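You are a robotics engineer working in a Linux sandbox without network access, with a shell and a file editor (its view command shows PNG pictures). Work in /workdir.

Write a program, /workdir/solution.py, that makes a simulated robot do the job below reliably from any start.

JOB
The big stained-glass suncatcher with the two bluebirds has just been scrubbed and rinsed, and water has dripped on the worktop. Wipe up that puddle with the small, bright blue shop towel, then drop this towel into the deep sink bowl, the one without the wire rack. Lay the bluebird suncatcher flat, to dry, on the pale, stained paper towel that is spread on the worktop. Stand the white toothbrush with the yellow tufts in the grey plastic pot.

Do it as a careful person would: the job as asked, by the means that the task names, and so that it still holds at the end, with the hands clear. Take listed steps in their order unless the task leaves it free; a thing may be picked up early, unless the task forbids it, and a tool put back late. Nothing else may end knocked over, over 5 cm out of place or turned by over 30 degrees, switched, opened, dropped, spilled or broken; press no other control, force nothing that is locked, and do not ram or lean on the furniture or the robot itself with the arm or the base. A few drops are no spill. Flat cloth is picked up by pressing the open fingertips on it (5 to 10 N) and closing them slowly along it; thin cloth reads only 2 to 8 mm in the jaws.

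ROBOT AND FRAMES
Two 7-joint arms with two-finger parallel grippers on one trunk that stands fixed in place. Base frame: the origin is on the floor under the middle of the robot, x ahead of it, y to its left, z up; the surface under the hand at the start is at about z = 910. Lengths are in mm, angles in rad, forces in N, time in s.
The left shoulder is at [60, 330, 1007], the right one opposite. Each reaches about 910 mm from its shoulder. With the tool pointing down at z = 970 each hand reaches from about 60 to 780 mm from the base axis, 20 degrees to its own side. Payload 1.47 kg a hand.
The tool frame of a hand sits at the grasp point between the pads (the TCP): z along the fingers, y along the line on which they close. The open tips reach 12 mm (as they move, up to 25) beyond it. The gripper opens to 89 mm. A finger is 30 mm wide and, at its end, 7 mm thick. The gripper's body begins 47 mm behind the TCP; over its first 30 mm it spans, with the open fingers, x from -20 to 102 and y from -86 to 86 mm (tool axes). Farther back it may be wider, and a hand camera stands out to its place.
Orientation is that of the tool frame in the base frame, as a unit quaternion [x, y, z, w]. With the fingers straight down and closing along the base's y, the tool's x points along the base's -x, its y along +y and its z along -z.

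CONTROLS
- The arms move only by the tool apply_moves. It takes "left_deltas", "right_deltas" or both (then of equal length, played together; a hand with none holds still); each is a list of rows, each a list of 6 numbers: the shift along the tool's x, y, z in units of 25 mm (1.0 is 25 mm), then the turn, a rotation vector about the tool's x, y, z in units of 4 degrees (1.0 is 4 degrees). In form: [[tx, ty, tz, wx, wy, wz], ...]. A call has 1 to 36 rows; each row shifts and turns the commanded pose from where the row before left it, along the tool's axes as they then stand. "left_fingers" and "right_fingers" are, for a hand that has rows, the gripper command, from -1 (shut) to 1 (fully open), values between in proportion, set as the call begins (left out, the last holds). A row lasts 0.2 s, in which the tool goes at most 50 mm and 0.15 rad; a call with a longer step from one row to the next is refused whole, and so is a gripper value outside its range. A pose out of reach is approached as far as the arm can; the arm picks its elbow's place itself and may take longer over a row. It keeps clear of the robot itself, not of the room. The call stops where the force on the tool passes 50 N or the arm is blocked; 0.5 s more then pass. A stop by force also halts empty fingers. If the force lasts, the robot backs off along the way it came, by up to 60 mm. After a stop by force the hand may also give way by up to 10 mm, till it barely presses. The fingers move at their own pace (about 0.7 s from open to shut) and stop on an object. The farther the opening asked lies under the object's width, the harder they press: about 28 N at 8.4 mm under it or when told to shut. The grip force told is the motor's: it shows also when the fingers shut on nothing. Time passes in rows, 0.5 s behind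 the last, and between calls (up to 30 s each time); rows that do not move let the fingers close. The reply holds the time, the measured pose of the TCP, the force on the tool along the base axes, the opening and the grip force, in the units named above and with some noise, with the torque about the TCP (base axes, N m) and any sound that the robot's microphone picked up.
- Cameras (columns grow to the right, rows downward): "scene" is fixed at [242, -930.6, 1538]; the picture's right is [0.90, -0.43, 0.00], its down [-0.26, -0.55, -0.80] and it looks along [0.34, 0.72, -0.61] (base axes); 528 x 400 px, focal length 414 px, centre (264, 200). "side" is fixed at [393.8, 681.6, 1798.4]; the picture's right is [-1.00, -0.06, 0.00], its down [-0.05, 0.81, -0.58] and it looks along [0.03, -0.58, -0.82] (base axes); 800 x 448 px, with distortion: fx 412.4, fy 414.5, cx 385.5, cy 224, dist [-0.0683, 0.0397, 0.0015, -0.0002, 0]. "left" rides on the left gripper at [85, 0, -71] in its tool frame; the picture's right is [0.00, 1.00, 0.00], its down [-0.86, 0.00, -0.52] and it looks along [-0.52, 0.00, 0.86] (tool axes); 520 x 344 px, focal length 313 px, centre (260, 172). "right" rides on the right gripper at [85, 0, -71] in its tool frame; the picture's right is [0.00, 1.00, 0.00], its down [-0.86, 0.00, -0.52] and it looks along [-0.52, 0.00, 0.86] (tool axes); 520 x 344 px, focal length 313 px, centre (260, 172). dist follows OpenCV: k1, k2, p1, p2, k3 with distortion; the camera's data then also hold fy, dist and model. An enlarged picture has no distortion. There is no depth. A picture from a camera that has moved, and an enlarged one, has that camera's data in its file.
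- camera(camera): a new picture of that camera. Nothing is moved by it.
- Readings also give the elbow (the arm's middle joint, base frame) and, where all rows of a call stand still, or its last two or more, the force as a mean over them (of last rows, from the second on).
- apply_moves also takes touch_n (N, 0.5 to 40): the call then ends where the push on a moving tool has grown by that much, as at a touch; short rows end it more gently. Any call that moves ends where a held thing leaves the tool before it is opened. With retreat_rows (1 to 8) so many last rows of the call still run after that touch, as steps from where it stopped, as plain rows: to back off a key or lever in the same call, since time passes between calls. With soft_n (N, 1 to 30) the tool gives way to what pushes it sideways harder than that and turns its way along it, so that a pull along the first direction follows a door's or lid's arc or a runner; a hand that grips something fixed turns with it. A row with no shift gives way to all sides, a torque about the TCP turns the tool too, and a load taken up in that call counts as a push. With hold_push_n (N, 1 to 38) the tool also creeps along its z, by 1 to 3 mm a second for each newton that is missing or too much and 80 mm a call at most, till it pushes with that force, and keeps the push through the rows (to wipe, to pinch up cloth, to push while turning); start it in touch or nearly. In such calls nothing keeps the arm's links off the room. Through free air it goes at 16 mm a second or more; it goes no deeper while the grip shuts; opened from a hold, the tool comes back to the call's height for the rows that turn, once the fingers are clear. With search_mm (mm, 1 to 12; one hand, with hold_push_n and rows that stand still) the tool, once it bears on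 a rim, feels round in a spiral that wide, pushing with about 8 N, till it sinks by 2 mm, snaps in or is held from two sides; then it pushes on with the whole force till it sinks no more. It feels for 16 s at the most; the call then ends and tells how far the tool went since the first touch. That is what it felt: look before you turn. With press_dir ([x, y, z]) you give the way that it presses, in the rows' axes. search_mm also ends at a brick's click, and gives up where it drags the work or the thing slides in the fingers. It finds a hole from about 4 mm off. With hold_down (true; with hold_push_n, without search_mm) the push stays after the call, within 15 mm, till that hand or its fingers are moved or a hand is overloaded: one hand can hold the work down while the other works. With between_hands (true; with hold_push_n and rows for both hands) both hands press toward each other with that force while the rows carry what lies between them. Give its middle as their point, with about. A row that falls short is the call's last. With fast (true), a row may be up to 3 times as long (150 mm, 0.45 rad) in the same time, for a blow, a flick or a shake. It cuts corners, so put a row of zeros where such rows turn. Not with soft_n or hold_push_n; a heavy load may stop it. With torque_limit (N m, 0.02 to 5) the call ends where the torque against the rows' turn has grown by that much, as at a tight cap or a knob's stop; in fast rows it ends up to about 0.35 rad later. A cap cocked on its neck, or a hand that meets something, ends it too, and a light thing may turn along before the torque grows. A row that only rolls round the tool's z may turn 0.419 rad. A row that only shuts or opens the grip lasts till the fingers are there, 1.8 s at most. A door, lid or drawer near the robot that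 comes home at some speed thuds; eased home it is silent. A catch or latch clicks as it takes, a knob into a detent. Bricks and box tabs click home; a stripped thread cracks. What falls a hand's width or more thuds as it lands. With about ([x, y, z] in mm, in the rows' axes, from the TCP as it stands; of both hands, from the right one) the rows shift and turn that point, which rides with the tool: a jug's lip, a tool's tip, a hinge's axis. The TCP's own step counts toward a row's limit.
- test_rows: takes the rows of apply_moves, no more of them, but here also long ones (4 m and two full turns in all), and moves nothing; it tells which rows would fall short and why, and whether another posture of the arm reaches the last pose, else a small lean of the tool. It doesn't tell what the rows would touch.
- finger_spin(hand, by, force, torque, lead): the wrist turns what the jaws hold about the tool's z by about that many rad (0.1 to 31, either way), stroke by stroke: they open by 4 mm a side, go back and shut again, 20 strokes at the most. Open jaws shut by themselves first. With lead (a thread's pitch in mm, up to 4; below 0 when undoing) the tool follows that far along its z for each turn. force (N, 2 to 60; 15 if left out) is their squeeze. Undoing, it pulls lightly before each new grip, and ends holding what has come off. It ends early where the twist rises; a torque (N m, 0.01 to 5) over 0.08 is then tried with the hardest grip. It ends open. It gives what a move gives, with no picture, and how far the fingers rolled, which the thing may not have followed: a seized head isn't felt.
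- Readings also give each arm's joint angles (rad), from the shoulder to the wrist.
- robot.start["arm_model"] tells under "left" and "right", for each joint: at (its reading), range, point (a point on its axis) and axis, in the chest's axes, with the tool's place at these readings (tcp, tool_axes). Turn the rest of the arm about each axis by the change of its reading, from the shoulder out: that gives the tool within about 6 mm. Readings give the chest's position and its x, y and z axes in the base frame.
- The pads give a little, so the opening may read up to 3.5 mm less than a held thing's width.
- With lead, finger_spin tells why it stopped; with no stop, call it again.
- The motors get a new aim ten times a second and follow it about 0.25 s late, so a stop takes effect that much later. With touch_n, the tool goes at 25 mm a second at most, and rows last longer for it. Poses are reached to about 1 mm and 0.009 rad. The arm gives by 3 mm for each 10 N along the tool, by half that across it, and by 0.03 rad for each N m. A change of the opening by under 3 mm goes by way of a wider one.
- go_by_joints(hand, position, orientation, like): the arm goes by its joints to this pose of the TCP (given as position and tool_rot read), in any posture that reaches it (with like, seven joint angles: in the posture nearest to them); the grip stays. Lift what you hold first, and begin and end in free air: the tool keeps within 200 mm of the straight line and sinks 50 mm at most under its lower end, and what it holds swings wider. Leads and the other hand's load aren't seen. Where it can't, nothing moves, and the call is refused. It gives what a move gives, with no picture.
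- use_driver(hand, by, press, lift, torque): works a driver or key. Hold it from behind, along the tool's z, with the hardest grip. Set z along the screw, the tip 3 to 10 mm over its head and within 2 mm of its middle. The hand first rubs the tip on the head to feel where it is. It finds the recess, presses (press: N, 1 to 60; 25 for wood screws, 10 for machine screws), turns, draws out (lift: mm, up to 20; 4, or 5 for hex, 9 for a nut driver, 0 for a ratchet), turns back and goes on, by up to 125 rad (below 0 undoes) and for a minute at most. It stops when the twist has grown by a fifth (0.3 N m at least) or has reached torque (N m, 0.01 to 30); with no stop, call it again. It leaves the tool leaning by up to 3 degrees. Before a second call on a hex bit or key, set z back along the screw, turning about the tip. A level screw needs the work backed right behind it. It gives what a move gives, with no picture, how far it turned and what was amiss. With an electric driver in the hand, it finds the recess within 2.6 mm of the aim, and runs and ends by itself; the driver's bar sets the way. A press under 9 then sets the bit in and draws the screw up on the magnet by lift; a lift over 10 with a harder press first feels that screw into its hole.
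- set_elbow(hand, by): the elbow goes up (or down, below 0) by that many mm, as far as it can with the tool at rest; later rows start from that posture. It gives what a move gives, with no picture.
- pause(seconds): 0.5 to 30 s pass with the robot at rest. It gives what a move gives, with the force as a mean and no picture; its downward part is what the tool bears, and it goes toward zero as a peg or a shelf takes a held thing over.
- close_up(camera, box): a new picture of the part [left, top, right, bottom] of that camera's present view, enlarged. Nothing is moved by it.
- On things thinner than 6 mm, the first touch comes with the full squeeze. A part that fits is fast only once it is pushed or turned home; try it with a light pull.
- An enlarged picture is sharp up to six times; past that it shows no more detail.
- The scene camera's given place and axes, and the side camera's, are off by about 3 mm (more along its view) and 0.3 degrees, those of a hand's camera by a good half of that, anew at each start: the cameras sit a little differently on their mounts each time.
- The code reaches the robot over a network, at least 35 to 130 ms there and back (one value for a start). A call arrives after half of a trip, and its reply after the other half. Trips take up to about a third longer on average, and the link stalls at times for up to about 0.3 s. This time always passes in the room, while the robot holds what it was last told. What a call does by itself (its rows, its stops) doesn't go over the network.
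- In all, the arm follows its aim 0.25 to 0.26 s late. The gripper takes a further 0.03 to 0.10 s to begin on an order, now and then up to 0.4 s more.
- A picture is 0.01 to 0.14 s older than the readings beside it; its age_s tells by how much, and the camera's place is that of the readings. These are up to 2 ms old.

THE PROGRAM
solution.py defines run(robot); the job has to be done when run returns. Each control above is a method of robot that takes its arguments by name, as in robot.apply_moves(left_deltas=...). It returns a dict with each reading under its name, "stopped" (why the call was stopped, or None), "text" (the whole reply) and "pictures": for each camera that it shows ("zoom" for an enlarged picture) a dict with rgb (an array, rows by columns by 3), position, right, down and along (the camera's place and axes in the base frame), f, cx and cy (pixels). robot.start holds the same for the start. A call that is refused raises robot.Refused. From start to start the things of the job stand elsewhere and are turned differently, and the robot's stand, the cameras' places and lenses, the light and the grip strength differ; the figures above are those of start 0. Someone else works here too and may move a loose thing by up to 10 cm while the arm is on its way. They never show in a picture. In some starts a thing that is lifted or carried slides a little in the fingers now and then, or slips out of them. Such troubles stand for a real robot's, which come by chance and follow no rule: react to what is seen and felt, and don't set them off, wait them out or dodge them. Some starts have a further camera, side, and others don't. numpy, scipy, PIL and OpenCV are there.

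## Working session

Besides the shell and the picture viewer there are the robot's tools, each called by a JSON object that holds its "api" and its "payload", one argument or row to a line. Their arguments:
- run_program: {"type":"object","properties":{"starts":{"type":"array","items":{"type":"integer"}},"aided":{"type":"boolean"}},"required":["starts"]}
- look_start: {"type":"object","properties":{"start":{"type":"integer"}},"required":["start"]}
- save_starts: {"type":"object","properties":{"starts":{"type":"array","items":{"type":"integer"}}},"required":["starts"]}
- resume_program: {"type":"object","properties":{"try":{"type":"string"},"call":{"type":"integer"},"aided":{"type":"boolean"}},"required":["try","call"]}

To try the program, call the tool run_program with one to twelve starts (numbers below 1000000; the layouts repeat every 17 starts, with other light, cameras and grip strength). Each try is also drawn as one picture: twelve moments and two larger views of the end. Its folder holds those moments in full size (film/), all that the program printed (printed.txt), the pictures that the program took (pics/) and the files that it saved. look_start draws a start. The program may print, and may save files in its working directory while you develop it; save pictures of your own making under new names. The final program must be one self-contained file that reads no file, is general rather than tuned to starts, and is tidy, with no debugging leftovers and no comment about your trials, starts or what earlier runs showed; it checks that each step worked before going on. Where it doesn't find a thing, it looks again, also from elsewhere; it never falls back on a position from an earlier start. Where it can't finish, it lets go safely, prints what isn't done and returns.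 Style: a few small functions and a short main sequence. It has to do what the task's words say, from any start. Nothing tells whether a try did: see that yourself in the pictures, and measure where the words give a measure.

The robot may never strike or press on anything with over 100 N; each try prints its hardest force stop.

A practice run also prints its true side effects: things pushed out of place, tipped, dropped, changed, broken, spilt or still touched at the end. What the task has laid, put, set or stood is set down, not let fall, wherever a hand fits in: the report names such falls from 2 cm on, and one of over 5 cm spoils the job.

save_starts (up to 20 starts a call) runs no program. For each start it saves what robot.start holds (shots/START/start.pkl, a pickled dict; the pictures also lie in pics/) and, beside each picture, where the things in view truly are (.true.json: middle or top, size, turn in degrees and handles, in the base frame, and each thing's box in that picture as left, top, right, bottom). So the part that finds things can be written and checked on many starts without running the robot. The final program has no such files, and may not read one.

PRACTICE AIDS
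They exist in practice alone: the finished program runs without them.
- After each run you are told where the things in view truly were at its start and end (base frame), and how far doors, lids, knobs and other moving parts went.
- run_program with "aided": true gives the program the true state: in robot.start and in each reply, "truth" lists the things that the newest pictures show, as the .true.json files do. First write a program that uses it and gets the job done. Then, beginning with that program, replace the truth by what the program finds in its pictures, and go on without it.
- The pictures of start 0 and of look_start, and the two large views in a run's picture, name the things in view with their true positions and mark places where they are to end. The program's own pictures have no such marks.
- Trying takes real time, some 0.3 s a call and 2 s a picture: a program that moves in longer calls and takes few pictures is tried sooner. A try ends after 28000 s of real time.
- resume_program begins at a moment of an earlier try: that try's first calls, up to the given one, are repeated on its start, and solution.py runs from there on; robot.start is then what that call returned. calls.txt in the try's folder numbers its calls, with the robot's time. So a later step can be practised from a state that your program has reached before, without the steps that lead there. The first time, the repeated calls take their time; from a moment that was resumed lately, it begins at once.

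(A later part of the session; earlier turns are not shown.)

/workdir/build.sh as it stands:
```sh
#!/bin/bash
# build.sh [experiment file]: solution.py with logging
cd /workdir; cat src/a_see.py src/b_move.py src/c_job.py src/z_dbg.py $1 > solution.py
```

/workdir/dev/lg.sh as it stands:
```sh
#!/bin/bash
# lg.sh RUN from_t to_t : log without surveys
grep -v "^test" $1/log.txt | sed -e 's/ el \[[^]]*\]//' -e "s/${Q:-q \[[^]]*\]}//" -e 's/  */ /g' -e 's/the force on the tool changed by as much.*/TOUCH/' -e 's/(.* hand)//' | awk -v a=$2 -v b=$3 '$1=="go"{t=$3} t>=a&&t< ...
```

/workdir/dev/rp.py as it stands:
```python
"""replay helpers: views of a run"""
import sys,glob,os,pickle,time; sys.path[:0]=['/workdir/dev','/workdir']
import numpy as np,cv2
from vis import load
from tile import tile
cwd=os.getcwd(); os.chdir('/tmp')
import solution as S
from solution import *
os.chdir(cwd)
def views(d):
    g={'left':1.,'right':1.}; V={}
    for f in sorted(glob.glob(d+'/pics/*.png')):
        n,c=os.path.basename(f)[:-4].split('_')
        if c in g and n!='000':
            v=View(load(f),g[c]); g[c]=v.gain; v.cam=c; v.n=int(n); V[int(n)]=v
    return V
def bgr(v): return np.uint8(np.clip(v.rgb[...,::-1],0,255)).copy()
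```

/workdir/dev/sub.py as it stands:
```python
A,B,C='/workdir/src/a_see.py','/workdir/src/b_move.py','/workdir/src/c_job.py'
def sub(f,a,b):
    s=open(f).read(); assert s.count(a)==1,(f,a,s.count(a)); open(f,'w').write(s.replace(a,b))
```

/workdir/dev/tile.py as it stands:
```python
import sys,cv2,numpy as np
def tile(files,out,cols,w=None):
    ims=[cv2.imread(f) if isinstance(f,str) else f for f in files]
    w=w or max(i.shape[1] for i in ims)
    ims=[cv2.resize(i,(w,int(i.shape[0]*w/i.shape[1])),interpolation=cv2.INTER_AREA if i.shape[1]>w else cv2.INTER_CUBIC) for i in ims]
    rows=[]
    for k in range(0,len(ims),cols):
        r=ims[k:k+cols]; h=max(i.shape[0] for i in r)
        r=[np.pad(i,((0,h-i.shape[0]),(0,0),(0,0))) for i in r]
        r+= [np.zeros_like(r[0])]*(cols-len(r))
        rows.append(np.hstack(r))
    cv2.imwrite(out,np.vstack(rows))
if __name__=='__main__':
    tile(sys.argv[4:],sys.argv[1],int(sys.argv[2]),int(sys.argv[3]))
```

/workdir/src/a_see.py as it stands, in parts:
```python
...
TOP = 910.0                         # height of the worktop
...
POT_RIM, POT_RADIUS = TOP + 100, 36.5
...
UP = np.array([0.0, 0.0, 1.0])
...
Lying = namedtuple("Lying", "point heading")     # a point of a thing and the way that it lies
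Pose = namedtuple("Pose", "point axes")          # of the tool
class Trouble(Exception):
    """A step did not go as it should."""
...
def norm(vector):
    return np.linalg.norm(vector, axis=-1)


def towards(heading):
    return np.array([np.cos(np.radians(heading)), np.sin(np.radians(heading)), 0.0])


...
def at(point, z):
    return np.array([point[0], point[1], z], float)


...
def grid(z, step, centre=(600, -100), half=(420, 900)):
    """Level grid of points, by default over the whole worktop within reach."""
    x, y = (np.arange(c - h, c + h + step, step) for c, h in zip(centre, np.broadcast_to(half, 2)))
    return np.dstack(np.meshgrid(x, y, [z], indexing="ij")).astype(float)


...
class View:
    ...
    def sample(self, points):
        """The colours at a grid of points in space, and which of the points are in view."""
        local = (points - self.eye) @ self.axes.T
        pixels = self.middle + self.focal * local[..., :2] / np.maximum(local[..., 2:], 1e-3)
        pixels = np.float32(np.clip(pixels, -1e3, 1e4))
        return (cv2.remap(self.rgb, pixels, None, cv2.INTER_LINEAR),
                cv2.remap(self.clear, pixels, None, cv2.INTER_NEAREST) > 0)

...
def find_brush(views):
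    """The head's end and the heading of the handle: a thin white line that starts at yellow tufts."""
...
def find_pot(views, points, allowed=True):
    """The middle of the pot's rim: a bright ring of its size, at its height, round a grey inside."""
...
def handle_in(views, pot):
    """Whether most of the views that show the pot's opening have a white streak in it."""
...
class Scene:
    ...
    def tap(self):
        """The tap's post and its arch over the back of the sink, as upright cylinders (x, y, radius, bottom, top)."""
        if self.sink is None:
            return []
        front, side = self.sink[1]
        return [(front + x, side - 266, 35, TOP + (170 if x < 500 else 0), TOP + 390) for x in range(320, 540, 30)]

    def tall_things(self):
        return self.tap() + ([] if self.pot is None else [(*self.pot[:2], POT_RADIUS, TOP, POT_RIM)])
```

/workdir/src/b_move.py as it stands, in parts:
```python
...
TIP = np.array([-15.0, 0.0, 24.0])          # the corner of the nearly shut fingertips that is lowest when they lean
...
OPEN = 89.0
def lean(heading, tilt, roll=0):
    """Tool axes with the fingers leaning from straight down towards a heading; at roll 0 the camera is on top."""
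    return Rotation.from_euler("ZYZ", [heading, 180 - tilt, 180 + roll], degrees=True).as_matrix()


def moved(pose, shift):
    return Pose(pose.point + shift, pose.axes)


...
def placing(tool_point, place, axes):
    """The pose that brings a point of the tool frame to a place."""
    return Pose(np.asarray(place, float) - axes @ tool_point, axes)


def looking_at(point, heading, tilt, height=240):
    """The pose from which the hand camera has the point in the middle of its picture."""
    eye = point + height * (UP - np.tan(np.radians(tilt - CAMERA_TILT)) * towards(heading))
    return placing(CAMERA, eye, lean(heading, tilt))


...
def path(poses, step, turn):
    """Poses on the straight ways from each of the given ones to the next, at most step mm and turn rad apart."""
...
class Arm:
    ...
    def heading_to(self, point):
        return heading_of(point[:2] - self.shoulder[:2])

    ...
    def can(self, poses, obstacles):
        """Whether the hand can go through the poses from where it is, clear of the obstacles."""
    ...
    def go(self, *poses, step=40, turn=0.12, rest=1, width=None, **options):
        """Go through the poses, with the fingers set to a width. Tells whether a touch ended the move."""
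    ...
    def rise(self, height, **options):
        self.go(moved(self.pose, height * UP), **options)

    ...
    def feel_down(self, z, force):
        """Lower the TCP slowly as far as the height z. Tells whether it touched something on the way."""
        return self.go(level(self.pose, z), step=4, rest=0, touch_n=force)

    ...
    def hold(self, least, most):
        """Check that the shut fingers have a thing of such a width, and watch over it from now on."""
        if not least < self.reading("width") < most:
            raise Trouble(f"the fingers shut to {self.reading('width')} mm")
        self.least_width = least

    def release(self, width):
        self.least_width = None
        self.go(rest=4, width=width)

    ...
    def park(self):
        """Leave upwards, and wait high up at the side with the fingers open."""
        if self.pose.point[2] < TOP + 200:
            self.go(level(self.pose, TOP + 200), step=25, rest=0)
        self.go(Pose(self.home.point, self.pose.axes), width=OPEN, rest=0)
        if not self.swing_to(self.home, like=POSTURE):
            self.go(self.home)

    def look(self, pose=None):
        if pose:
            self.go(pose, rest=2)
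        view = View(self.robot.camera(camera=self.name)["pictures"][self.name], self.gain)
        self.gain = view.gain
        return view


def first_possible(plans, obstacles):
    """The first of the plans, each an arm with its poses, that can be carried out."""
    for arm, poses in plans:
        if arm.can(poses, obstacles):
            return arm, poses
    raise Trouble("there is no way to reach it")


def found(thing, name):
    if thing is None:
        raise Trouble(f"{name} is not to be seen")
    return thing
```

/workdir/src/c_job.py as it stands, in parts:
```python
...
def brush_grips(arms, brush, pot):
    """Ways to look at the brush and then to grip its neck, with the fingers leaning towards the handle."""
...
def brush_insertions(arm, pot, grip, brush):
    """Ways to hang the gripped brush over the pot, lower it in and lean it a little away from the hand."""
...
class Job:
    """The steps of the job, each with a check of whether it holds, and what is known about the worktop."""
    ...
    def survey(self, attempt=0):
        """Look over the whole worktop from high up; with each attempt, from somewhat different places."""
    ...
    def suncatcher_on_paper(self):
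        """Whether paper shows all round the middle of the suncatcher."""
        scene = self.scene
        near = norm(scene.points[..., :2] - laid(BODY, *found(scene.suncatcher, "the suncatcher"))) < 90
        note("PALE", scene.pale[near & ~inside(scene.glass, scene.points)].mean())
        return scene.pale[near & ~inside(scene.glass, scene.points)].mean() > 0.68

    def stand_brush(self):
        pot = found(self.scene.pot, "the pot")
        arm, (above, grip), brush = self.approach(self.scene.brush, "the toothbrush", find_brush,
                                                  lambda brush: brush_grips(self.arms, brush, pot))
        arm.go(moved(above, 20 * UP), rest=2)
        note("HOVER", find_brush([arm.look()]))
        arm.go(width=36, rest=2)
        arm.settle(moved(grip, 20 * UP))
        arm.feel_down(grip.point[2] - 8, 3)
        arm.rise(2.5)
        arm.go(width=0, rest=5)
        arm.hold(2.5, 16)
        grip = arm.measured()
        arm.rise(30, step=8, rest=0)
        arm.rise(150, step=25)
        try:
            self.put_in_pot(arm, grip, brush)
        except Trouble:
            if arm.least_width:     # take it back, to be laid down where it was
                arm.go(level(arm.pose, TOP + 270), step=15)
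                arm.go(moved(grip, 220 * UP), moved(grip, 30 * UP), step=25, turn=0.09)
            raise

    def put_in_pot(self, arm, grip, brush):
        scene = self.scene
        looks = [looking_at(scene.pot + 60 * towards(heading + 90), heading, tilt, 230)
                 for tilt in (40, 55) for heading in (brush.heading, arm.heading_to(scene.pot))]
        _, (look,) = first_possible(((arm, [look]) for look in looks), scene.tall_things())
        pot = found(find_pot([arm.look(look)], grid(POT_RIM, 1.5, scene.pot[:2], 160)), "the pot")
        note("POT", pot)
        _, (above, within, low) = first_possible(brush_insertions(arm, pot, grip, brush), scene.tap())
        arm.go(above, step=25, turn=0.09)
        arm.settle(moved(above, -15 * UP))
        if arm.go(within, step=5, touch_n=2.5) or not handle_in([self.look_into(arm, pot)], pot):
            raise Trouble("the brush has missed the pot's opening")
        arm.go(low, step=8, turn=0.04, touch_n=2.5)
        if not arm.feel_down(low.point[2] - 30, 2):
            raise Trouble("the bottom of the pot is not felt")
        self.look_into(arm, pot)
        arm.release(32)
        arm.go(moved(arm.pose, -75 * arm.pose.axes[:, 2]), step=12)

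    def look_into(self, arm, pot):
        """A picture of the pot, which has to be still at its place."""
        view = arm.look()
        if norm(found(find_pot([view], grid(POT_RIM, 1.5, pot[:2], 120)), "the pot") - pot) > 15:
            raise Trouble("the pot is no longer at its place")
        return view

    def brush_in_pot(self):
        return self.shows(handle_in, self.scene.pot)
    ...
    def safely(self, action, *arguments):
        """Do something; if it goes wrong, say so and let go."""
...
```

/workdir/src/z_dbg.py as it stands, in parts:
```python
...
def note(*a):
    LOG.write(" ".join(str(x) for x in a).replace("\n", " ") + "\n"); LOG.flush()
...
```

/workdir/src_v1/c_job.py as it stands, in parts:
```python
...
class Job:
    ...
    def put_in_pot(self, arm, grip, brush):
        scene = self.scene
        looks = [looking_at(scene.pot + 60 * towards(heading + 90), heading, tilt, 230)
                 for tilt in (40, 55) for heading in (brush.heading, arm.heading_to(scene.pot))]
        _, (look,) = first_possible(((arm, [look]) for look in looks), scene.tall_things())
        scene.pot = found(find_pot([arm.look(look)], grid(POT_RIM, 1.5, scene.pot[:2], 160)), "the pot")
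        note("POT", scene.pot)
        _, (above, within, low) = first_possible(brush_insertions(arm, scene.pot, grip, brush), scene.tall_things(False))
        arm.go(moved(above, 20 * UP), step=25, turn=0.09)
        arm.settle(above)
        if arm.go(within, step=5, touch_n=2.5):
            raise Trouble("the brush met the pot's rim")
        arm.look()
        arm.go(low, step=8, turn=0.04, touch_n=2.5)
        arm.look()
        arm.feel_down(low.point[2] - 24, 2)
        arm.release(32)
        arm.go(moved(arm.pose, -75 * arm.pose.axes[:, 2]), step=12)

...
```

```bash
cd /workdir && cat > dev/t24.py <<'E'
import sys; sys.path.insert(0,'/workdir/dev')
from rp import *
V=views('/workdir/runs/014_start109')
pot=np.array([253,408.5,1010.])
ims=[]
for n,v in V.items():
    if norm(v.eye[:2]-pot[:2])<200 and v.eye[2]<1120:
        pts=grid(POT_RIM,1,pot[:2],45); op=norm(pts-pot)<POT_RADIUS-10
        rgb,seen=v.sample(pts)
        th=cv2.morphologyEx(rgb.min(-1), cv2.MORPH_TOPHAT, np.ones((15, 15)))[op]
        print(n,v.eye,seen[op].all(),seen[op].mean(),np.percentile(th,[80,90,93,96,99]), handle_in([v],pot))
        ims.append(bgr(v))
hov=[v for v in V.values() if v.eye[2]<1105 and v.cam=='left' and norm(v.eye[:2]-pot[:2])>=200]
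print([(v.n,v.eye) for v in hov])
ims=ims[:4]+[bgr(v) for v in hov[:2]]
cv2.imwrite('/workdir/dev/o1.png',np.vstack([np.hstack(ims[:2]),np.hstack(ims[2:4]),np.hstack(ims[4:6])]))
E
python3 dev/t24.py
```

```text
283 [ 120.6  427.  1060.9] True 1.0 [11.38 22.62 28.02 39.64 61.26] False
354 [ 121.2  425.5 1061. ] True 1.0 [12.   19.59 26.08 38.37 61.23] False
425 [ 119.6  425.6 1061.4] True 1.0 [15.93 33.   44.15 58.15 77.7 ] True
429 [ 144.5  422.4 1033. ] True 1.0 [ 7.69 10.41 11.98 20.76 57.43] False
[(210, array([ 363. ,  174.3, 1098.3])), (266, array([ 330. ,  146.4, 1098.2])), (337, array([ 327.8,  144.9, 1098. ])), (408, array([ 326.4,  143.6, 1097.2]))]
```

View /workdir/dev/o1.png

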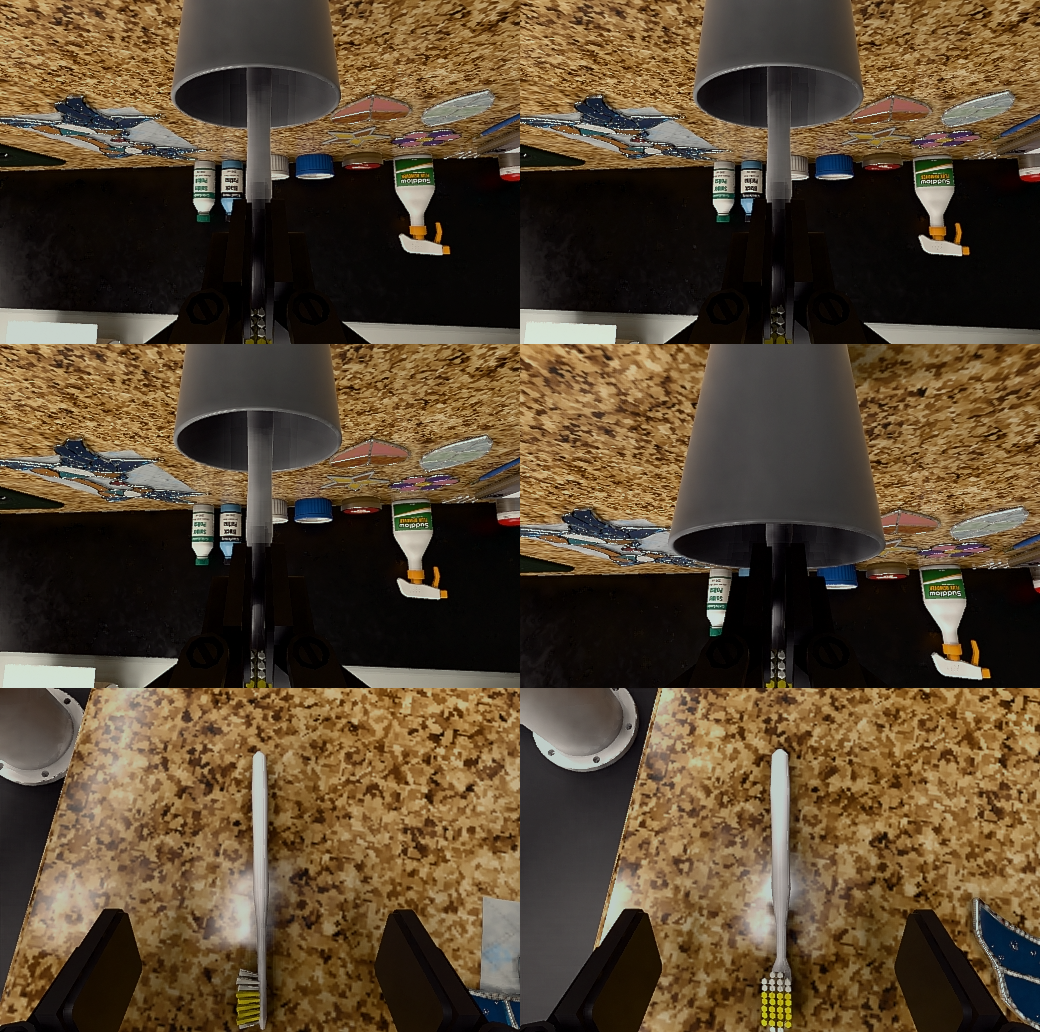

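```bash
cd /workdir && python3 - <<'E'
import sys; sys.path.insert(0,'/workdir/dev')
from sub import *
sub(C,'''        if arm.go(within, step=5, touch_n=2.5) or not handle_in([self.look_into(arm, pot)], pot):
            raise Trouble("the brush has missed the pot's opening")
''','''        if arm.go(within, step=5, touch_n=2.5):
            raise Trouble("the brush met the pot's rim")
        if norm(found(find_pot([arm.look()], grid(POT_RIM, 1.5, pot[:2], 120)), "the pot") - pot) > 15:
            raise Trouble("the pot is no longer at its place")
''')
sub(C,'''        self.look_into(arm, pot)
        arm.release(32)''','''        arm.release(32)''')
sub(C,'''    def look_into(self, arm, pot):
        """A picture of the pot, which has to be still at its place."""
        view = arm.look()
        if norm(found(find_pot([view], grid(POT_RIM, 1.5, pot[:2], 120)), "the pot") - pot) > 15:
            raise Trouble("the pot is no longer at its place")
        return view

''','')
E
cat > dev/e20.py <<'E'

def run(robot):
    import time
    job = Job(robot)
    right, arm = job.arms
    right.park(); arm.park()
    brush = Lying(np.array([349., 60., 910.]), 90.)
    for gap in (2.5, 1.0, 3.5, 4.5, 5.5, 2.5):
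        neck = brush.point + 48 * towards(brush.heading)
        grip = placing(TIP, neck, lean(brush.heading, 40))
        brush = find_brush([arm.look(moved(grip, 60 * UP))]) or brush
        neck = brush.point + 48 * towards(brush.heading)
        grip = placing(TIP, neck, lean(brush.heading, 40))
        note("GAP", gap, brush, time.time())
        try:
            arm.go(moved(grip, 45 * UP), width=36, rest=2)
            arm.go(moved(grip, 12 * UP), step=8)
            arm.feel_down(grip.point[2] - 8, 3)
            arm.rise(gap)
            arm.go(width=0, rest=5)
            arm.hold(2.5, 16)
            g = arm.pose
            arm.rise(30, step=8, rest=0)
            arm.rise(150, step=25)
            arm.go(moved(arm.pose, -100 * UP), arm.pose, step=45, rest=3)
            arm.go(moved(g, 20 * UP), step=25)
            arm.go(g, step=8)
            arm.release(30)
        except Trouble as t:
            note("TROUBLE", t)
        arm.go(moved(grip, 60 * UP), width=OPEN)
E
./build.sh dev/e20.py
```

```text
(no output)
```

{"api": "run_program", "payload": {
  "starts": [0],
  "aided": true
}}

```text
start 0: the program ran to its end; ended at 144 s after 88 calls; force stops 0; side effects: none; picture: runs/015_start0/film.png
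truly, at the start (base frame, mm): shop towel middle [861.0, -64.0, 919.0], its own corners [[791.0, 14.0, 916.0], [796.0, -148.0, 922.0], [934.0, -127.0, 937.0], [931.0, 10.0, 925.0]], 82% lying open; deep sink bowl top [525.0, -410.0, 692.0], turned -90.0 degrees; bluebird suncatcher middle [663.0, -282.0, 923.0], turned -88.0 degrees; stained paper towel middle [635.0, 45.0, 911.0], its own corners [[493.0, 155.0, 910.0], [499.0, -72.0, 911.0], [777.0, -65.0, 912.0], [771.0, 162.0, 911.0]], 100% lying open; yellow tufted toothbrush middle [346.0, 140.0, 916.0], turned -91.0 degrees; brush pot top [373.0, 447.0, 914.0], turned 73.0 degrees; brush pot middle [373.0, 447.0, 960.0], turned 73.0 degrees; towel unit drawer middle [464.0, 30.0, 788.0], slid to 0.0 (shut 0.0, open 475.0)
truly, at the end (base frame, mm): shop towel middle [861.0, -64.0, 919.0], its own corners [[791.0, 14.0, 916.0], [796.0, -148.0, 922.0], [934.0, -127.0, 937.0], [931.0, 10.0, 925.0]], 82% lying open; deep sink bowl top [525.0, -410.0, 692.0], turned -90.0 degrees; bluebird suncatcher middle [663.0, -282.0, 923.0], turned -88.0 degrees; stained paper towel middle [635.0, 45.0, 911.0], its own corners [[493.0, 155.0, 910.0], [499.0, -72.0, 911.0], [777.0, -65.0, 912.0], [771.0, 162.0, 911.0]], 100% lying open; yellow tufted toothbrush middle [323.0, 147.0, 916.0], turned -105.0 degrees; brush pot top [373.0, 447.0, 914.0], turned 73.0 degrees; towel unit drawer middle [464.0, 30.0, 788.0], slid to 0.0 (shut 0.0, open 475.0); brush pot middle [373.0, 447.0, 960.0], turned 73.0 degrees; mixer tap spout middle [702.0, -475.0, 1188.0], turned to 0.0 degrees (shut 0.0, open 60.0); supply unit drawer middle [464.0, 430.0, 788.0], slid to 0.0 (shut 0.0, open 475.0); heart suncatcher middle [543.0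, 470.0, 912.0], turned -82.0 degrees
truly, parts that move: towel unit drawer slides from 0 (shut) to 475 (open) mm: 0 at the start, 0 to 0 on the way, 0 at the end; mixer tap spout turns from 0 (shut) to 60 (open) degrees: 0 at the start, 0 to 0 on the way, 0 at the end; supply unit drawer slides from 0 (shut) to 475 (open) mm: 0 at the start, 0 to 0 on the way, 0 at the end
```

```bash
cd /workdir; R=$(ls -d runs/015*); W=150 dev/lg.sh $R 0 900 | grep -E "^(GAP|TROUBLE)|truth (yellow)|left the|w (5|6|7|8|9)\.[0-9] " | sed 's/truth yellow tufted//' 
```

```text
  toothbrush [346. 140. 916.] -91.0 89
GAP 2.5 Lying(point=array([347.29, 58.6 , 910. ]), heading=np.float64(90.0)) 1797969428.2572076
go left 24.9 [347.8 103.5 941. ] [ 0. 0. -0.5] [-0.01 0.64 -0.77] F [-0.3, -0.6, -0.6] w 5.9 
go left 26.2 [347.8 103.5 971. ] [-0.9 0.2 0.8] [-0.01 0.64 -0.77] F [0.3, -0.4, -0.2] w 5.9 
  toothbrush [343. 140. 947.] -91.0 89
go left 28.2 [ 347.8 103.5 1121. ] [-2.3 -1.7 0.5] [-0.01 0.64 -0.77] F [-0.1, -0.3, -0.8] w 5.9 
  toothbrush [ 342. 139. 1097.] -94.0 89
go left 30.6 [ 347.8 103.5 1121. ] [ 0.6 1.6 -1.1] [ 0. 0.64 -0.77] F [-0.4, -0.8, 0.6] w 5.9 
  toothbrush [ 345. 142. 1095.] -75.0 89
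go left 32.9 [347.8 103.5 961. ] [ 1.2 1.4 -1.6] [ 0. 0.64 -0.77] F [0.2, 0.7, -0.5] w 5.9 
  toothbrush [345. 142. 934.] -74.0 89
go left 34.2 [347.8 103.5 941. ] [-0.8 0.1 0.7] [ 0. 0.64 -0.77] F [0.3, -0.6, 0.0] w 5.9 
  toothbrush [343. 140. 917.] -74.0 89
  toothbrush [344. 140. 916.] -92.0 89
GAP 1.0 Lying(point=array([332.57, 59.46, 910. ]), heading=np.float64(84.0)) 1797969456.3534374
go left 46.0 [336.6 102.2 939.6] [ 0.4 0. -0.8] [ 0.06 0.64 -0.77] F [0.2, -0.3, 0.1] w 5.9 
  toothbrush [337. 141. 916.] -114.0 89
go left 47.4 [336.6 102.2 969.6] [-0.4 0.4 0.2] [ 0.06 0.64 -0.77] F [0.4, 0.2, -1.1] w 5.9 
  toothbrush [336. 141. 947.] -112.0 89
go left 49.4 [ 336.6 102.2 1119.6] [ 0.6 0.4 -1.3] [ 0.06 0.64 -0.77] F [1.3, 0.5, -0.1] w 5.9 
  toothbrush [ 337. 141. 1095.] -112.0 89
go left 51.8 [ 336.6 102.2 1119.6] [-0.8 2.2 0.6] [ 0.06 0.64 -0.77] F [-0.8, -0.7, 0.2] w 5.9 
go left 54.0 [336.6 102.2 959.6] [-1.6 3.2 -2.4] [ 0.06 0.64 -0.77] F [0.0, -0.7, 0.5] w 5.9 
  toothbrush [335. 144. 934.] -111.0 89
go left 55.4 [336.6 102.2 939.6] [-0.9 2.5 -1. ] [ 0.06 0.64 -0.77] F [-0.9, -0.6, 0.7] w 5.9 
  toothbrush [335. 143. 916.] -115.0 89
  toothbrush [336. 143. 916.] -97.0 89
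GAP 3.5 Lying(point=array([316.12, 63.43, 910. ]), heading=np.float64(78.0)) 1797969486.2305086
go left 67.3 [326.5 106.4 941.9] [-1.5 0.6 -0.4] [ 0.13 0.63 -0.77] F [1.1, -0.5, -0.4] w 6.0 
  toothbrush [328. 145. 916.] -102.0 89
go left 68.7 [326.5 106.4 971.9] [-0.5 1. 0.1] [ 0.13 0.63 -0.77] F [0.3, -0.2, -0.8] w 6.0 
  toothbrush [329. 145. 946.] -102.0 89
go left 70.9 [ 326.5 106.4 1121.9] [-1.6 -0.1 1.3] [ 0.13 0.63 -0.77] F [-0.6, -0.3, 0.2] w 6.0 
  toothbrush [ 328. 144. 1097.] -103.0 89
go left 73.3 [ 326.5 106.4 1121.9] [1.3 0.7 1.1] [ 0.13 0.63 -0.77] F [0.0, -0.6, 0.7] w 6.0 
  toothbrush [ 331. 145. 1097.] -101.0 89
go left 75.5 [326.5 106.4 961.9] [0.9 2.3 0.4] [ 0.13 0.63 -0.77] F [0.2, 0.7, 0.6] w 6.0 
  toothbrush [330. 146. 936.] -100.0 89
go left 76.9 [326.5 106.4 941.9] [0. 1.2 0.6] [ 0.13 0.63 -0.77] F [-0.7, -0.1, 0.2] w 6.0 
  toothbrush [330. 145. 916.] -98.0 89
  toothbrush [330. 145. 916.] -102.0 89
GAP 4.5 Lying(point=array([316.39, 64.54, 910. ]), heading=np.float64(79.0)) 1797969517.1551516
go left 88.6 [324.2 109.5 943. ] [-0.6 -1.1 0.6] [ 0.12 0.63 -0.77] F [-1.5, 0.2, -0.4] w 6.2 
  toothbrush [328. 146. 916.] -98.0 89
go left 90.0 [324.2 109.5 973. ] [-1.2 0. -0.2] [ 0.12 0.63 -0.77] F [0.2, 0.0, -0.4] w 6.2 
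  toothbrush [327. 147. 945.] -98.0 89
go left 92.0 [ 324.2 109.5 1123. ] [ 0.3 -0.2 0.5] [ 0.12 0.63 -0.77] F [0.0, -0.3, 0.0] w 6.2 
  toothbrush [ 329. 146. 1096.] -100.0 89
go left 94.4 [ 324.2 109.5 1123. ] [-0.5 0.8 -3.3] [ 0.12 0.63 -0.77] F [0.0, -1.2, -0.2] w 6.2 
  toothbrush [ 328. 148. 1092.] -100.0 89
go left 96.6 [324.2 109.5 963. ] [-1.2 -0.4 -1.1] [ 0.12 0.63 -0.77] F [-0.2, -0.9, 0.3] w 6.2 
  toothbrush [327. 146. 934.] -100.0 89
go left 98.0 [324.2 109.5 943. ] [-1.5 0.7 0.5] [ 0.12 0.63 -0.77] F [-0.4, 0.3, 2.9] w 6.2 
  toothbrush [327. 147. 915.] -126.0 89
  toothbrush [327. 147. 916.] -104.0 89
GAP 5.5 Lying(point=array([309.69, 67.52, 910. ]), heading=np.float64(77.0)) 1797969546.296768
go left 109.7 [320.3 110.7 943.8] [-0.7 0.6 -0.3] [ 0.14 0.63 -0.77] F [-0.3, -0.4, -0.3] w 5.7 
  toothbrush [324. 148. 916.] -159.0 89
go left 111.1 [320.3 110.7 973.8] [ 0. 0.7 -1.3] [ 0.14 0.62 -0.77] F [-0.1, 0.3, 0.3] w 5.7 
  toothbrush [325. 148. 945.] -157.0 89
go left 113.1 [ 320.3 110.7 1123.8] [-1.6 0.5 0.2] [ 0.14 0.63 -0.77] F [-0.3, -0.1, -1.2] w 5.7 
  toothbrush [ 323. 148. 1096.] -157.0 89
go left 115.5 [ 320.3 110.7 1123.8] [-3.3 1.1 0.9] [ 0.14 0.63 -0.77] F [-0.1, 0.6, 0.5] w 5.7 
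  toothbrush [ 322. 149. 1097.] -152.0 89
go left 117.7 [320.3 110.7 963.8] [-1.6 -1.1 -0.5] [ 0.14 0.62 -0.77] F [0.6, 0.0, -0.1] w 5.7 
  toothbrush [323. 146. 935.] -149.0 89
go left 119.1 [320.3 110.7 943.8] [-0.9 -0.2 0. ] [ 0.14 0.63 -0.77] F [0.4, 0.3, -0.3] w 5.7 
  toothbrush [324. 147. 916.] -155.0 89
  toothbrush [324. 147. 916.] -105.0 89
GAP 2.5 Lying(point=array([306.79, 67.29, 910. ]), heading=np.float64(76.0)) 1797969579.101536
go left 131.2 [316.7 109.6 940.9] [ 0.1 0. -0.4] [ 0.15 0.62 -0.77] F [0.2, -0.1, -0.4] w 6.1 
  toothbrush [323. 148. 916.] -112.0 89
go left 132.6 [316.7 109.6 970.9] [-0.8 0. 0.4] [ 0.15 0.62 -0.77] F [-0.4, 0.5, 0.0] w 6.1 
  toothbrush [322. 147. 946.] -112.0 89
go left 134.8 [ 316.7 109.6 1120.9] [ 0.2 -0.3 -1.1] [ 0.15 0.62 -0.77] F [0.5, 0.4, 0.8] w 6.1 
  toothbrush [ 323. 147. 1095.] -111.0 89
go left 137.2 [ 316.7 109.6 1120.9] [ 0.5 -0.5 -3. ] [ 0.15 0.62 -0.77] F [0.4, -0.1, -0.3] w 6.1 
go left 139.4 [316.7 109.6 960.9] [-0.9 -0.6 -1. ] [ 0.15 0.62 -0.77] F [0.5, -0.4, 0.3] w 6.1 
  toothbrush [322. 147. 935.] -109.0 89
go left 140.8 [316.7 109.6 940.9] [ 0.9 -0.3 -0.7] [ 0.15 0.62 -0.77] F [0.3, 0.2, -0.3] w 6.1 
  toothbrush [323. 147. 916.] -113.0 89
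  toothbrush [323. 147. 916.] -105.0 89
```

```bash
cd /workdir && python3 - <<'E'
import sys; sys.path.insert(0,'/workdir/dev')
from sub import *
sub(C,'''        scene = self.scene
        looks = [looking_at(scene.pot + 60 * towards(heading + 90), heading, tilt, 230)
                 for tilt in (40, 55) for heading in (brush.heading, arm.heading_to(scene.pot))]
        _, (look,) = first_possible(((arm, [look]) for look in looks), scene.tall_things())
        pot = found(find_pot([arm.look(look)], grid(POT_RIM, 1.5, scene.pot[:2], 160)), "the pot")
        note("POT", pot)
        _, (above, within, low) = first_possible(brush_insertions(arm, pot, grip, brush), scene.tap())
''','''        """Lower the brush half way in, see that the pot is still there, and stand the brush on its bottom."""
        pot = self.scene.pot
        _, (above, within, low) = first_possible(brush_insertions(arm, pot, grip, brush), self.scene.tap())
''')
sub(C,'''        arm.go(moved(above, 20 * UP), rest=2)
        note("HOVER", find_brush([arm.look()]))
        arm.go(width=36, rest=2)
''','''        if norm(found(find_brush([arm.look(moved(above, 20 * UP))]), "the toothbrush").point - brush.point) > 8:
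            raise Trouble("the toothbrush has been moved")
        arm.go(above, width=36, rest=2)
''')
E
cat > dev/e21.py <<'E'

def run(robot):
    job = Job(robot)
    job.survey()
    for h in range(0, 360, 30):
        for pot in ((253, 357), (427, 193), (734, 351), (374, 598)):
            brush = Lying(np.array([346., 140, 910]) - 80 * towards(h), h)
            try:
                arm, poses = first_possible(brush_grips(job.arms, brush, at(pot, POT_RIM)), job.scene.tap())
                ok = any(arm.can([poses[-1], moved(poses[-1], 180 * UP), *p], []) for _, p in brush_insertions(arm, at(pot, POT_RIM), poses[-1], brush))
                note("REACH", h, pot, arm.name, ok)
            except Trouble:
                note("REACH", h, pot, "none")
    for spot in ((640, 10), (700, -130), (400, 10)):
        arm = job.safely(job.pinch_towel)
        if arm:
            arm.go(Pose(at(np.array(spot) - (28, 0), TOP + 170), lean(0, 25)), step=25)
            arm.release(12)
        job.survey()
    job.safely(job.pinch_towel)
E
./build.sh dev/e21.py
```

```text
(no output)
```

{"api": "run_program", "payload": {
  "starts": [0],
  "aided": true
}}

```text
start 0: the program ran to its end; ended at 268 s after 289 calls; force stops 0; side effects: paper towel was pushed out of place; paper towel is still touched; shop towel is still touched; shop towel was laid on the spill, not wiped over it; picture: runs/016_start0/film.png
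truly, at the start (base frame, mm): shop towel middle [861.0, -64.0, 919.0], its own corners [[791.0, 14.0, 916.0], [796.0, -148.0, 922.0], [934.0, -127.0, 937.0], [931.0, 10.0, 925.0]], 82% lying open; deep sink bowl top [525.0, -410.0, 692.0], turned -90.0 degrees; bluebird suncatcher middle [663.0, -282.0, 923.0], turned -88.0 degrees; stained paper towel middle [635.0, 45.0, 911.0], its own corners [[493.0, 155.0, 910.0], [499.0, -72.0, 911.0], [777.0, -65.0, 912.0], [771.0, 162.0, 911.0]], 100% lying open; yellow tufted toothbrush middle [346.0, 140.0, 916.0], turned -91.0 degrees; brush pot top [373.0, 447.0, 914.0], turned 73.0 degrees; brush pot middle [373.0, 447.0, 960.0], turned 73.0 degrees; towel unit drawer middle [464.0, 30.0, 788.0], slid to 0.0 (shut 0.0, open 475.0)
truly, at the end (base frame, mm): shop towel middle [391.0, 66.0, 1062.0], its own corners [[392.0, 75.0, 1044.0], [359.0, 93.0, 1078.0], [387.0, 73.0, 1088.0], [399.0, 59.0, 1053.0]], 10% lying open; deep sink bowl top [525.0, -410.0, 692.0], turned -90.0 degrees; bluebird suncatcher middle [663.0, -282.0, 923.0], turned -88.0 degrees; stained paper towel middle [340.0, 33.0, 971.0], its own corners [[262.0, 147.0, 910.0], [237.0, -75.0, 912.0], [450.0, 0.0, 959.0], [418.0, 58.0, 1058.0]], 48% lying open; yellow tufted toothbrush middle [346.0, 140.0, 916.0], turned -91.0 degrees; brush pot top [373.0, 447.0, 914.0], turned 73.0 degrees; towel unit drawer middle [464.0, 30.0, 788.0], slid to 0.0 (shut 0.0, open 475.0); mixer tap spout middle [702.0, -475.0, 1188.0], turned to 0.0 degrees (shut 0.0, open 60.0); brush pot middle [373.0, 447.0, 960.0], turned 73.0 degrees
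truly, parts that move: towel unit drawer slides from 0 (shut) to 475 (open) mm: 0 at the start, 0 to 0 on the way, 0 at the end; mixer tap spout turns from 0 (shut) to 60 (open) degrees: 0 at the start, 0 to 0 on the way, 0 at the end; tap lever turns from 0 (shut) to 40 (open) degrees: 0 at the start, 0 to 0 on the way, 0 at the end; supply unit drawer slides from 0 (shut) to 475 (open) mm: 0 at the start, 0 to 0 on the way, 0 at the end
```

```bash
cd /workdir; R=$(ls -d runs/016*); grep REACH $R/log.txt | awk '{k=$2; s[k]=s[k]" "$5":"$6} END{for(h=0;h<360;h+=30) print h,s[h]}'; W=150 dev/lg.sh $R 38 900 | grep -v -E "REACH|1250\.\]" 
```

```text
0  left:True left:True left:True left:True
30  left:True left:True left:True left:True
60  left:True left:True left:True left:True
90  left:True left:True left:True left:True
120  left:True left:True left:True left:True
150  left:True left:True left:True left:True
180  left:True left:True left:True left:True
210  left:True left:True left:True left:True
240  left:True left:True left:True left:True
270  left:True left:True left:True left:True
300  left:True left:True left:True left:True
330  left:True left:True left:True left:True
SCENE pot [ 374. 448. 1010.] brush (array([348.53, 57.34, 910. ]), np.float64(90.0)) sun (array([ 593.88, -287. , 918.85]), np.float64(1.9)) paper [63
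go right 57.5 [ 793.13 -90.07 1039.32] [-0.53 1.87 0.18] [ 0.71 0.23 -0.67] F [-0.2, -0.8, -0.7] w 88.8 
CLOSE the towel (array([861.89, -65.31]), 20861.909881518928, np.False_)
go right 59.0 [827.71 -76.59 980. ] [-1.41 1.49 -0.7 ] [ 0.63 0.21 -0.74] F [-0.4, 0.8, -0.9] w 69.9 
go right 62.7 [827.71 -76.59 915. ] [-0.01 0.59 20.1 ] [ 0.64 0.22 -0.74] F [-0.4, -0.2, 0.6] w 69.9 stopped in row 15 : TOUCH
go right 64.3 [827.7 -76. 935.1] [ 0.5 -1.2 2.1] [ 0.64 0.22 -0.74] F [-0.8, -1.2, 6.9] w 54.4 
 truth shop towel [864. -66. 919.] 0 None
go right 65.9 [828.2 -77.2 937.2] [-0.1 0.9 1.6] [ 0.64 0.21 -0.74] F [-0.3, 0.1, 6.8] w 39.0 
 truth shop towel [865. -68. 922.] 0 None
go right 67.5 [828.1 -76.3 938.8] [ 0.4 -0.2 0.7] [ 0.64 0.22 -0.74] F [-0.1, 0.3, 6.8] w 24.3 
go right 69.1 [828.5 -76.5 939.5] [-0.4 0.1 -0.1] [ 0.64 0.22 -0.74] F [1.0, -0.4, 6.8] w 9.8 
go right 75.0 [828.1 -76.4 939.4] [ 0.1 0.1 -0.3] [ 0.64 0.21 -0.73] F [0.0, -0.4, 5.9] w 2.3 
go right 77.8 [ 771.22 -95.11 1069.1 ] [ -3.12 -1.29 -10.3 ] [ 0.64 0.21 -0.74] F [-0.2, 0.2, 0.5] w 2.3 
 truth shop towel [ 802. -88. 1040.] 0 None
go right 80.2 [ 612. 10. 1080.] [2.6 0.2 3.3] [ 0.42 -0. -0.91] F [-1.3, 0.9, 0.3] w 2.3 
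 truth shop towel [ 643. 7. 1055.] 0 None
go right 81.8 [ 612. 10. 1080.] [2.7 0.1 3. ] [ 0.42 -0. -0.91] F [0.8, 0.3, 0.5] w 11.4 
 truth shop towel [672. -5. 922.] 0 None
go right 82.8 [ 612. 10. 1110.] [1.1 0.6 0.3] [ 0.42 -0. -0.91] F [-0.3, 0.3, -0.3] w 11.4 
SCENE pot [ 374. 448. 1010.] brush (array([348.73, 57.59, 910. ]), np.float64(90.0)) sun (array([ 594.48, -286.3 , 916.74]), np.float64(2.1)) paper [6
go right 122.7 [ 608.17 -37.96 1039.32] [ 0.33 2.46 -1.92] [ 0.65 0.35 -0.67] F [0.0, -0.4, -0.7] w 88.5 
CLOSE the towel (array([678.27, -4.14]), 13548.403715748107, np.True_)
go right 124.5 [669.42 -8.8 980. ] [0.48 1.4 0.3 ] [ 0.59 0.31 -0.74] F [1.1, -0.6, -0.2] w 69.3 
go right 128.1 [669.42 -8.8 915. ] [-0.72 -0.5 20.1 ] [ 0.59 0.31 -0.74] F [-1.4, -0.2, 2.2] w 69.3 stopped in row 15 : TOUCH
 truth shop towel [672. -2. 921.] 0 None
go right 129.6 [668.7 -9.3 935.1] [ 0.4 -0.4 2.2] [ 0.6 0.32 -0.74] F [0.9, -0.3, 7.7] w 54.2 
 truth shop towel [676. -1. 927.] 0 None
 truth stained paper towel [643. 43. 913.] 0 None
go right 131.2 [669.1 -9.7 937.3] [-0.1 -0.1 1.4] [ 0.6 0.31 -0.74] F [0.5, 0.2, 7.5] w 39.5 
 truth shop towel [678. -2. 930.] 0 None
 truth stained paper towel [646. 38. 915.] 0 None
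go right 132.8 [669. -9.8 938.7] [0. 0.5 0.9] [ 0.6 0.32 -0.74] F [0.5, 0.4, 6.5] w 23.2 
 truth shop towel [680. -4. 932.] 0 None
 truth stained paper towel [647. 32. 917.] 0 None
go right 134.6 [669. -9.3 939.6] [ 0. -0.4 -0.1] [ 0.6 0.31 -0.74] F [-0.1, -0.8, 6.2] w 10.4 
 truth stained paper towel [646. 28. 918.] 0 None
go right 140.6 [669. -9.7 939.5] [ 0.3 0.5 -0.3] [ 0.59 0.31 -0.74] F [0.2, 0.0, 7.8] w 3.4 
go right 143.4 [ 616.22 -37.18 1069.2 ] [-1.12 -0.52 -8.5 ] [ 0.59 0.31 -0.74] F [-0.4, -0.7, -0.1] w 3.1 
 truth shop towel [ 625. -34. 1053.] 0 None
 truth stained paper towel [598. -28. 992.] 0 None
go right 145.2 [ 672. -130. 1080.] [ 1.5 -1.8 1.2] [ 0.42 0. -0.91] F [-0.3, -0.4, -0.2] w 3.1 
 truth shop towel [ 682. -133. 1070.] 0 None
 truth stained paper towel [ 643. -118. 1015.] 0 None
go right 146.8 [ 672. -130. 1080.] [ 1.5 -1.7 1.3] [ 0.42 -0. -0.91] F [-0.6, 1.5, 0.4] w 12.6 
 truth shop towel [ 682. -140. 952.] 0 None
 truth stained paper towel [ 639. -145. 929.] 0 None
go right 147.8 [ 672. -130. 1110.] [-0.7 -2.6 1.7] [ 0.42 -0. -0.91] F [-0.4, -0.9, 0.0] w 12.6 
SCENE pot [ 374. 448. 1010.] brush (array([348.55, 57.34, 910. ]), np.float64(90.0)) sun None paper [ 647.02 -149.78] towel (array([ 712.68, -162.54])
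go right 186.4 [ 637.62 -181.8 1039.32] [ 0.48 2.1 -1.22] [ 0.72 0.19 -0.67] F [0.3, -0.3, -0.4] w 88.4 
CLOSE the towel (array([ 694.78, -136.85]), 9491.946337638656, np.True_)
go right 187.9 [ 620.65 -159.4 1039.32] [ 0.15 2.1 -1.32] [ 0.71 0.22 -0.67] F [0.5, 0.1, 0.3] w 88.4 
CLOSE the towel (array([ 697.6 , -141.46]), 9488.4553194521, np.True_)
go right 189.7 [ 691.84 -143.16 980. ] [1.16 1.26 0.3 ] [ 0.64 0.19 -0.74] F [0.0, 1.0, -0.8] w 69.9 
go right 192.5 [ 691.84 -143.16 915. ] [ 0.26 -0.54 35.2 ] [ 0.64 0.19 -0.74] F [-0.1, -0.9, -0.1] w 69.9 stopped in row 11 : TOUCH
 truth shop towel [ 678. -144. 948.] 0 None
 truth stained paper towel [ 639. -148. 928.] 0 None
go right 194.1 [ 692.1 -143.7 950.2] [0.2 0.9 1.6] [ 0.65 0.19 -0.74] F [-0.4, -0.4, 6.7] w 55.5 
 truth shop towel [ 677. -143. 951.] 0 None
go right 195.7 [ 692.3 -142.8 951.8] [ 0.6 -0.4 0.5] [ 0.65 0.18 -0.74] F [0.1, 0.1, 8.0] w 39.4 
 truth stained paper towel [ 646. -139. 928.] 0 None
go right 197.3 [ 692.9 -143.2 952.3] [ 0. 0. -1.] [ 0.65 0.19 -0.74] F [0.1, -0.4, 5.8] w 24.9 
 truth shop towel [ 678. -140. 950.] 0 None
 truth bluebird suncatcher [ 663. -282. 927.] -88.0 3
 truth stained paper towel [ 648. -135. 927.] 0 None
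go right 198.9 [ 692.9 -143.2 951.3] [-0.1 0. -1.7] [ 0.65 0.19 -0.74] F [0.3, -0.7, 7.2] w 8.7 
go right 200.9 [ 692.8 -143.2 949.6] [ 0.1 0.3 -0.5] [ 0.65 0.19 -0.73] F [0.3, -0.4, 5.6] w 2.7 
 truth stained paper towel [ 650. -132. 928.] 0 None
go right 203.7 [ 635.36 -159.91 1079.1 ] [-1.36 -1.69 -7.1 ] [ 0.64 0.19 -0.74] F [0.1, 1.0, 0.3] w 2.7 
 truth shop towel [ 619. -161. 1071.] 0 None
 truth bluebird suncatcher [ 663. -282. 923.] -88.0 0
 truth stained paper towel [ 600. -161. 1015.] 0 None
go right 207.0 [ 372. 10. 1080.] [-1.5 -0.9 -5.2] [ 0.42 0. -0.91] F [0.1, 0.7, 0.1] w 2.7 
 truth shop towel [ 356. 14. 1078.] 0 None
 truth stained paper towel [ 331. 12. 1022.] 0 None
go right 208.6 [ 372. 10. 1080.] [-1.3 -0.8 -5.1] [ 0.42 -0. -0.91] F [0.7, 0.1, 0.0] w 11.5 
 truth shop towel [436. 27. 944.] 0 None
 truth stained paper towel [334. 5. 925.] 0 None
go right 209.6 [ 372. 10. 1110.] [-1. -1.8 -5.2] [ 0.42 0. -0.91] F [-0.4, 0.5, 0.6] w 11.5 
SCENE pot [ 374. 448. 1010.] brush None sun (array([ 594.21, -286.34, 916.98]), np.float64(1.9)) paper [324.87 26.12] towel (array([437.13, 29.56]), 3
go left 247.8 [ 376.52 77.85 1039.32] [-1.72 -0.75 -1.02] [ 0.58 -0.46 -0.67] F [-0.4, -0.8, -0.5] w 88.7 
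CLOSE the towel (array([442.8, 24.1]), 4286.849186479996, np.True_)
go left 249.6 [441.24 25.34 980. ] [ 0.86 -0.54 -2.4 ] [ 0.53 -0.42 -0.74] F [-0.4, 0.2, -0.1] w 69.8 
go left 253.1 [441.24 25.34 915. ] [-0.54 -1.04 20.4 ] [ 0.52 -0.42 -0.74] F [-0.4, -0.4, 0.0] w 69.8 stopped in row 14 : TOUCH
 truth shop towel [429. 21. 938.] 0 None
 truth stained paper towel [335. 5. 920.] 0 None
go left 254.9 [440.7 24.3 935.4] [-0.1 -0.6 2.1] [ 0.52 -0.42 -0.74] F [-0.5, -0.6, 6.3] w 55.6 
 truth shop towel [434. 25. 938.] 0 None
 truth stained paper towel [339. 6. 920.] 0 None
go left 256.4 [440.6 23.7 937.5] [ 0.3 -1.5 1.4] [ 0.52 -0.43 -0.74] F [-1.5, -0.9, 7.9] w 40.0 
 truth shop towel [438. 26. 937.] 0 None
 truth stained paper towel [344. 8. 921.] 0 None
go left 258.0 [440.9 22.2 938.9] [0.2 0.1 1. ] [ 0.53 -0.42 -0.74] F [-1.1, -0.8, 6.0] w 25.1 
 truth stained paper towel [349. 10. 921.] 0 None
go left 259.6 [441.1 22.3 939.9] [-0.2 -0.4 0. ] [ 0.52 -0.42 -0.74] F [-2.0, -1.7, 8.3] w 9.8 
 truth stained paper towel [353. 11. 921.] 0 None
go left 265.6 [440.9 21.9 939.9] [ 0.3 0.6 -0.2] [ 0.53 -0.42 -0.74] F [-1.1, 0.1, 6.9] w 4.2 
go left 268.4 [ 394.33 59.96 1069.7 ] [-1.03 2.44 -3.9 ] [ 0.52 -0.42 -0.74] F [-0.2, 0.3, 0.0] w 3.9 
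 truth shop towel [ 391. 66. 1062.] 0 None
 truth stained paper towel [340. 33. 971.] 0 None
```

```bash
cd /workdir && ls runs | tail -4 && cat > dev/t25.py <<'E'
import sys; sys.path.insert(0,'/workdir/dev')
from rp import *
V=views('/workdir/runs/016_start0')
cl=[v for v in V.values() if v.eye[2]<1200]
print([(v.n,v.eye) for v in cl])
ims=[bgr(v) for v in cl[:4]]
cv2.imwrite('/workdir/dev/o1.png',np.vstack([np.hstack(ims[:2]),np.hstack(ims[2:4])]))
E
python3 dev/t25.py; grep -n -E "apply_moves|camera" runs/016_start0/calls.txt | awk -F: '{print $2}' | awk '$2>76 && $2<126' | cut -c1-60 | sed -n '1,5p;30,45p'
```

```text
013_start104
014_start109
015_start0
016_start0
[(150, array([ 797. ,  -86.8, 1150.4])), (205, array([ 613. ,  -33.8, 1147.9])), (256, array([ 642.3, -179.2, 1149.1])), (260, array([ 625.2, -156.9, 1148.8])), (310, array([ 377.5,   75. , 1149.3]))]
150 77.8 s apply_moves
151 80.2 s apply_moves
152 81.8 s apply_moves
153 82.8 s apply_moves
154 86.2 s apply_moves
181 114.1 s apply_moves
182 114.2 s camera
183 115.8 s apply_moves
185 122.7 s apply_moves
186 122.8 s camera
188 124.5 s apply_moves
```

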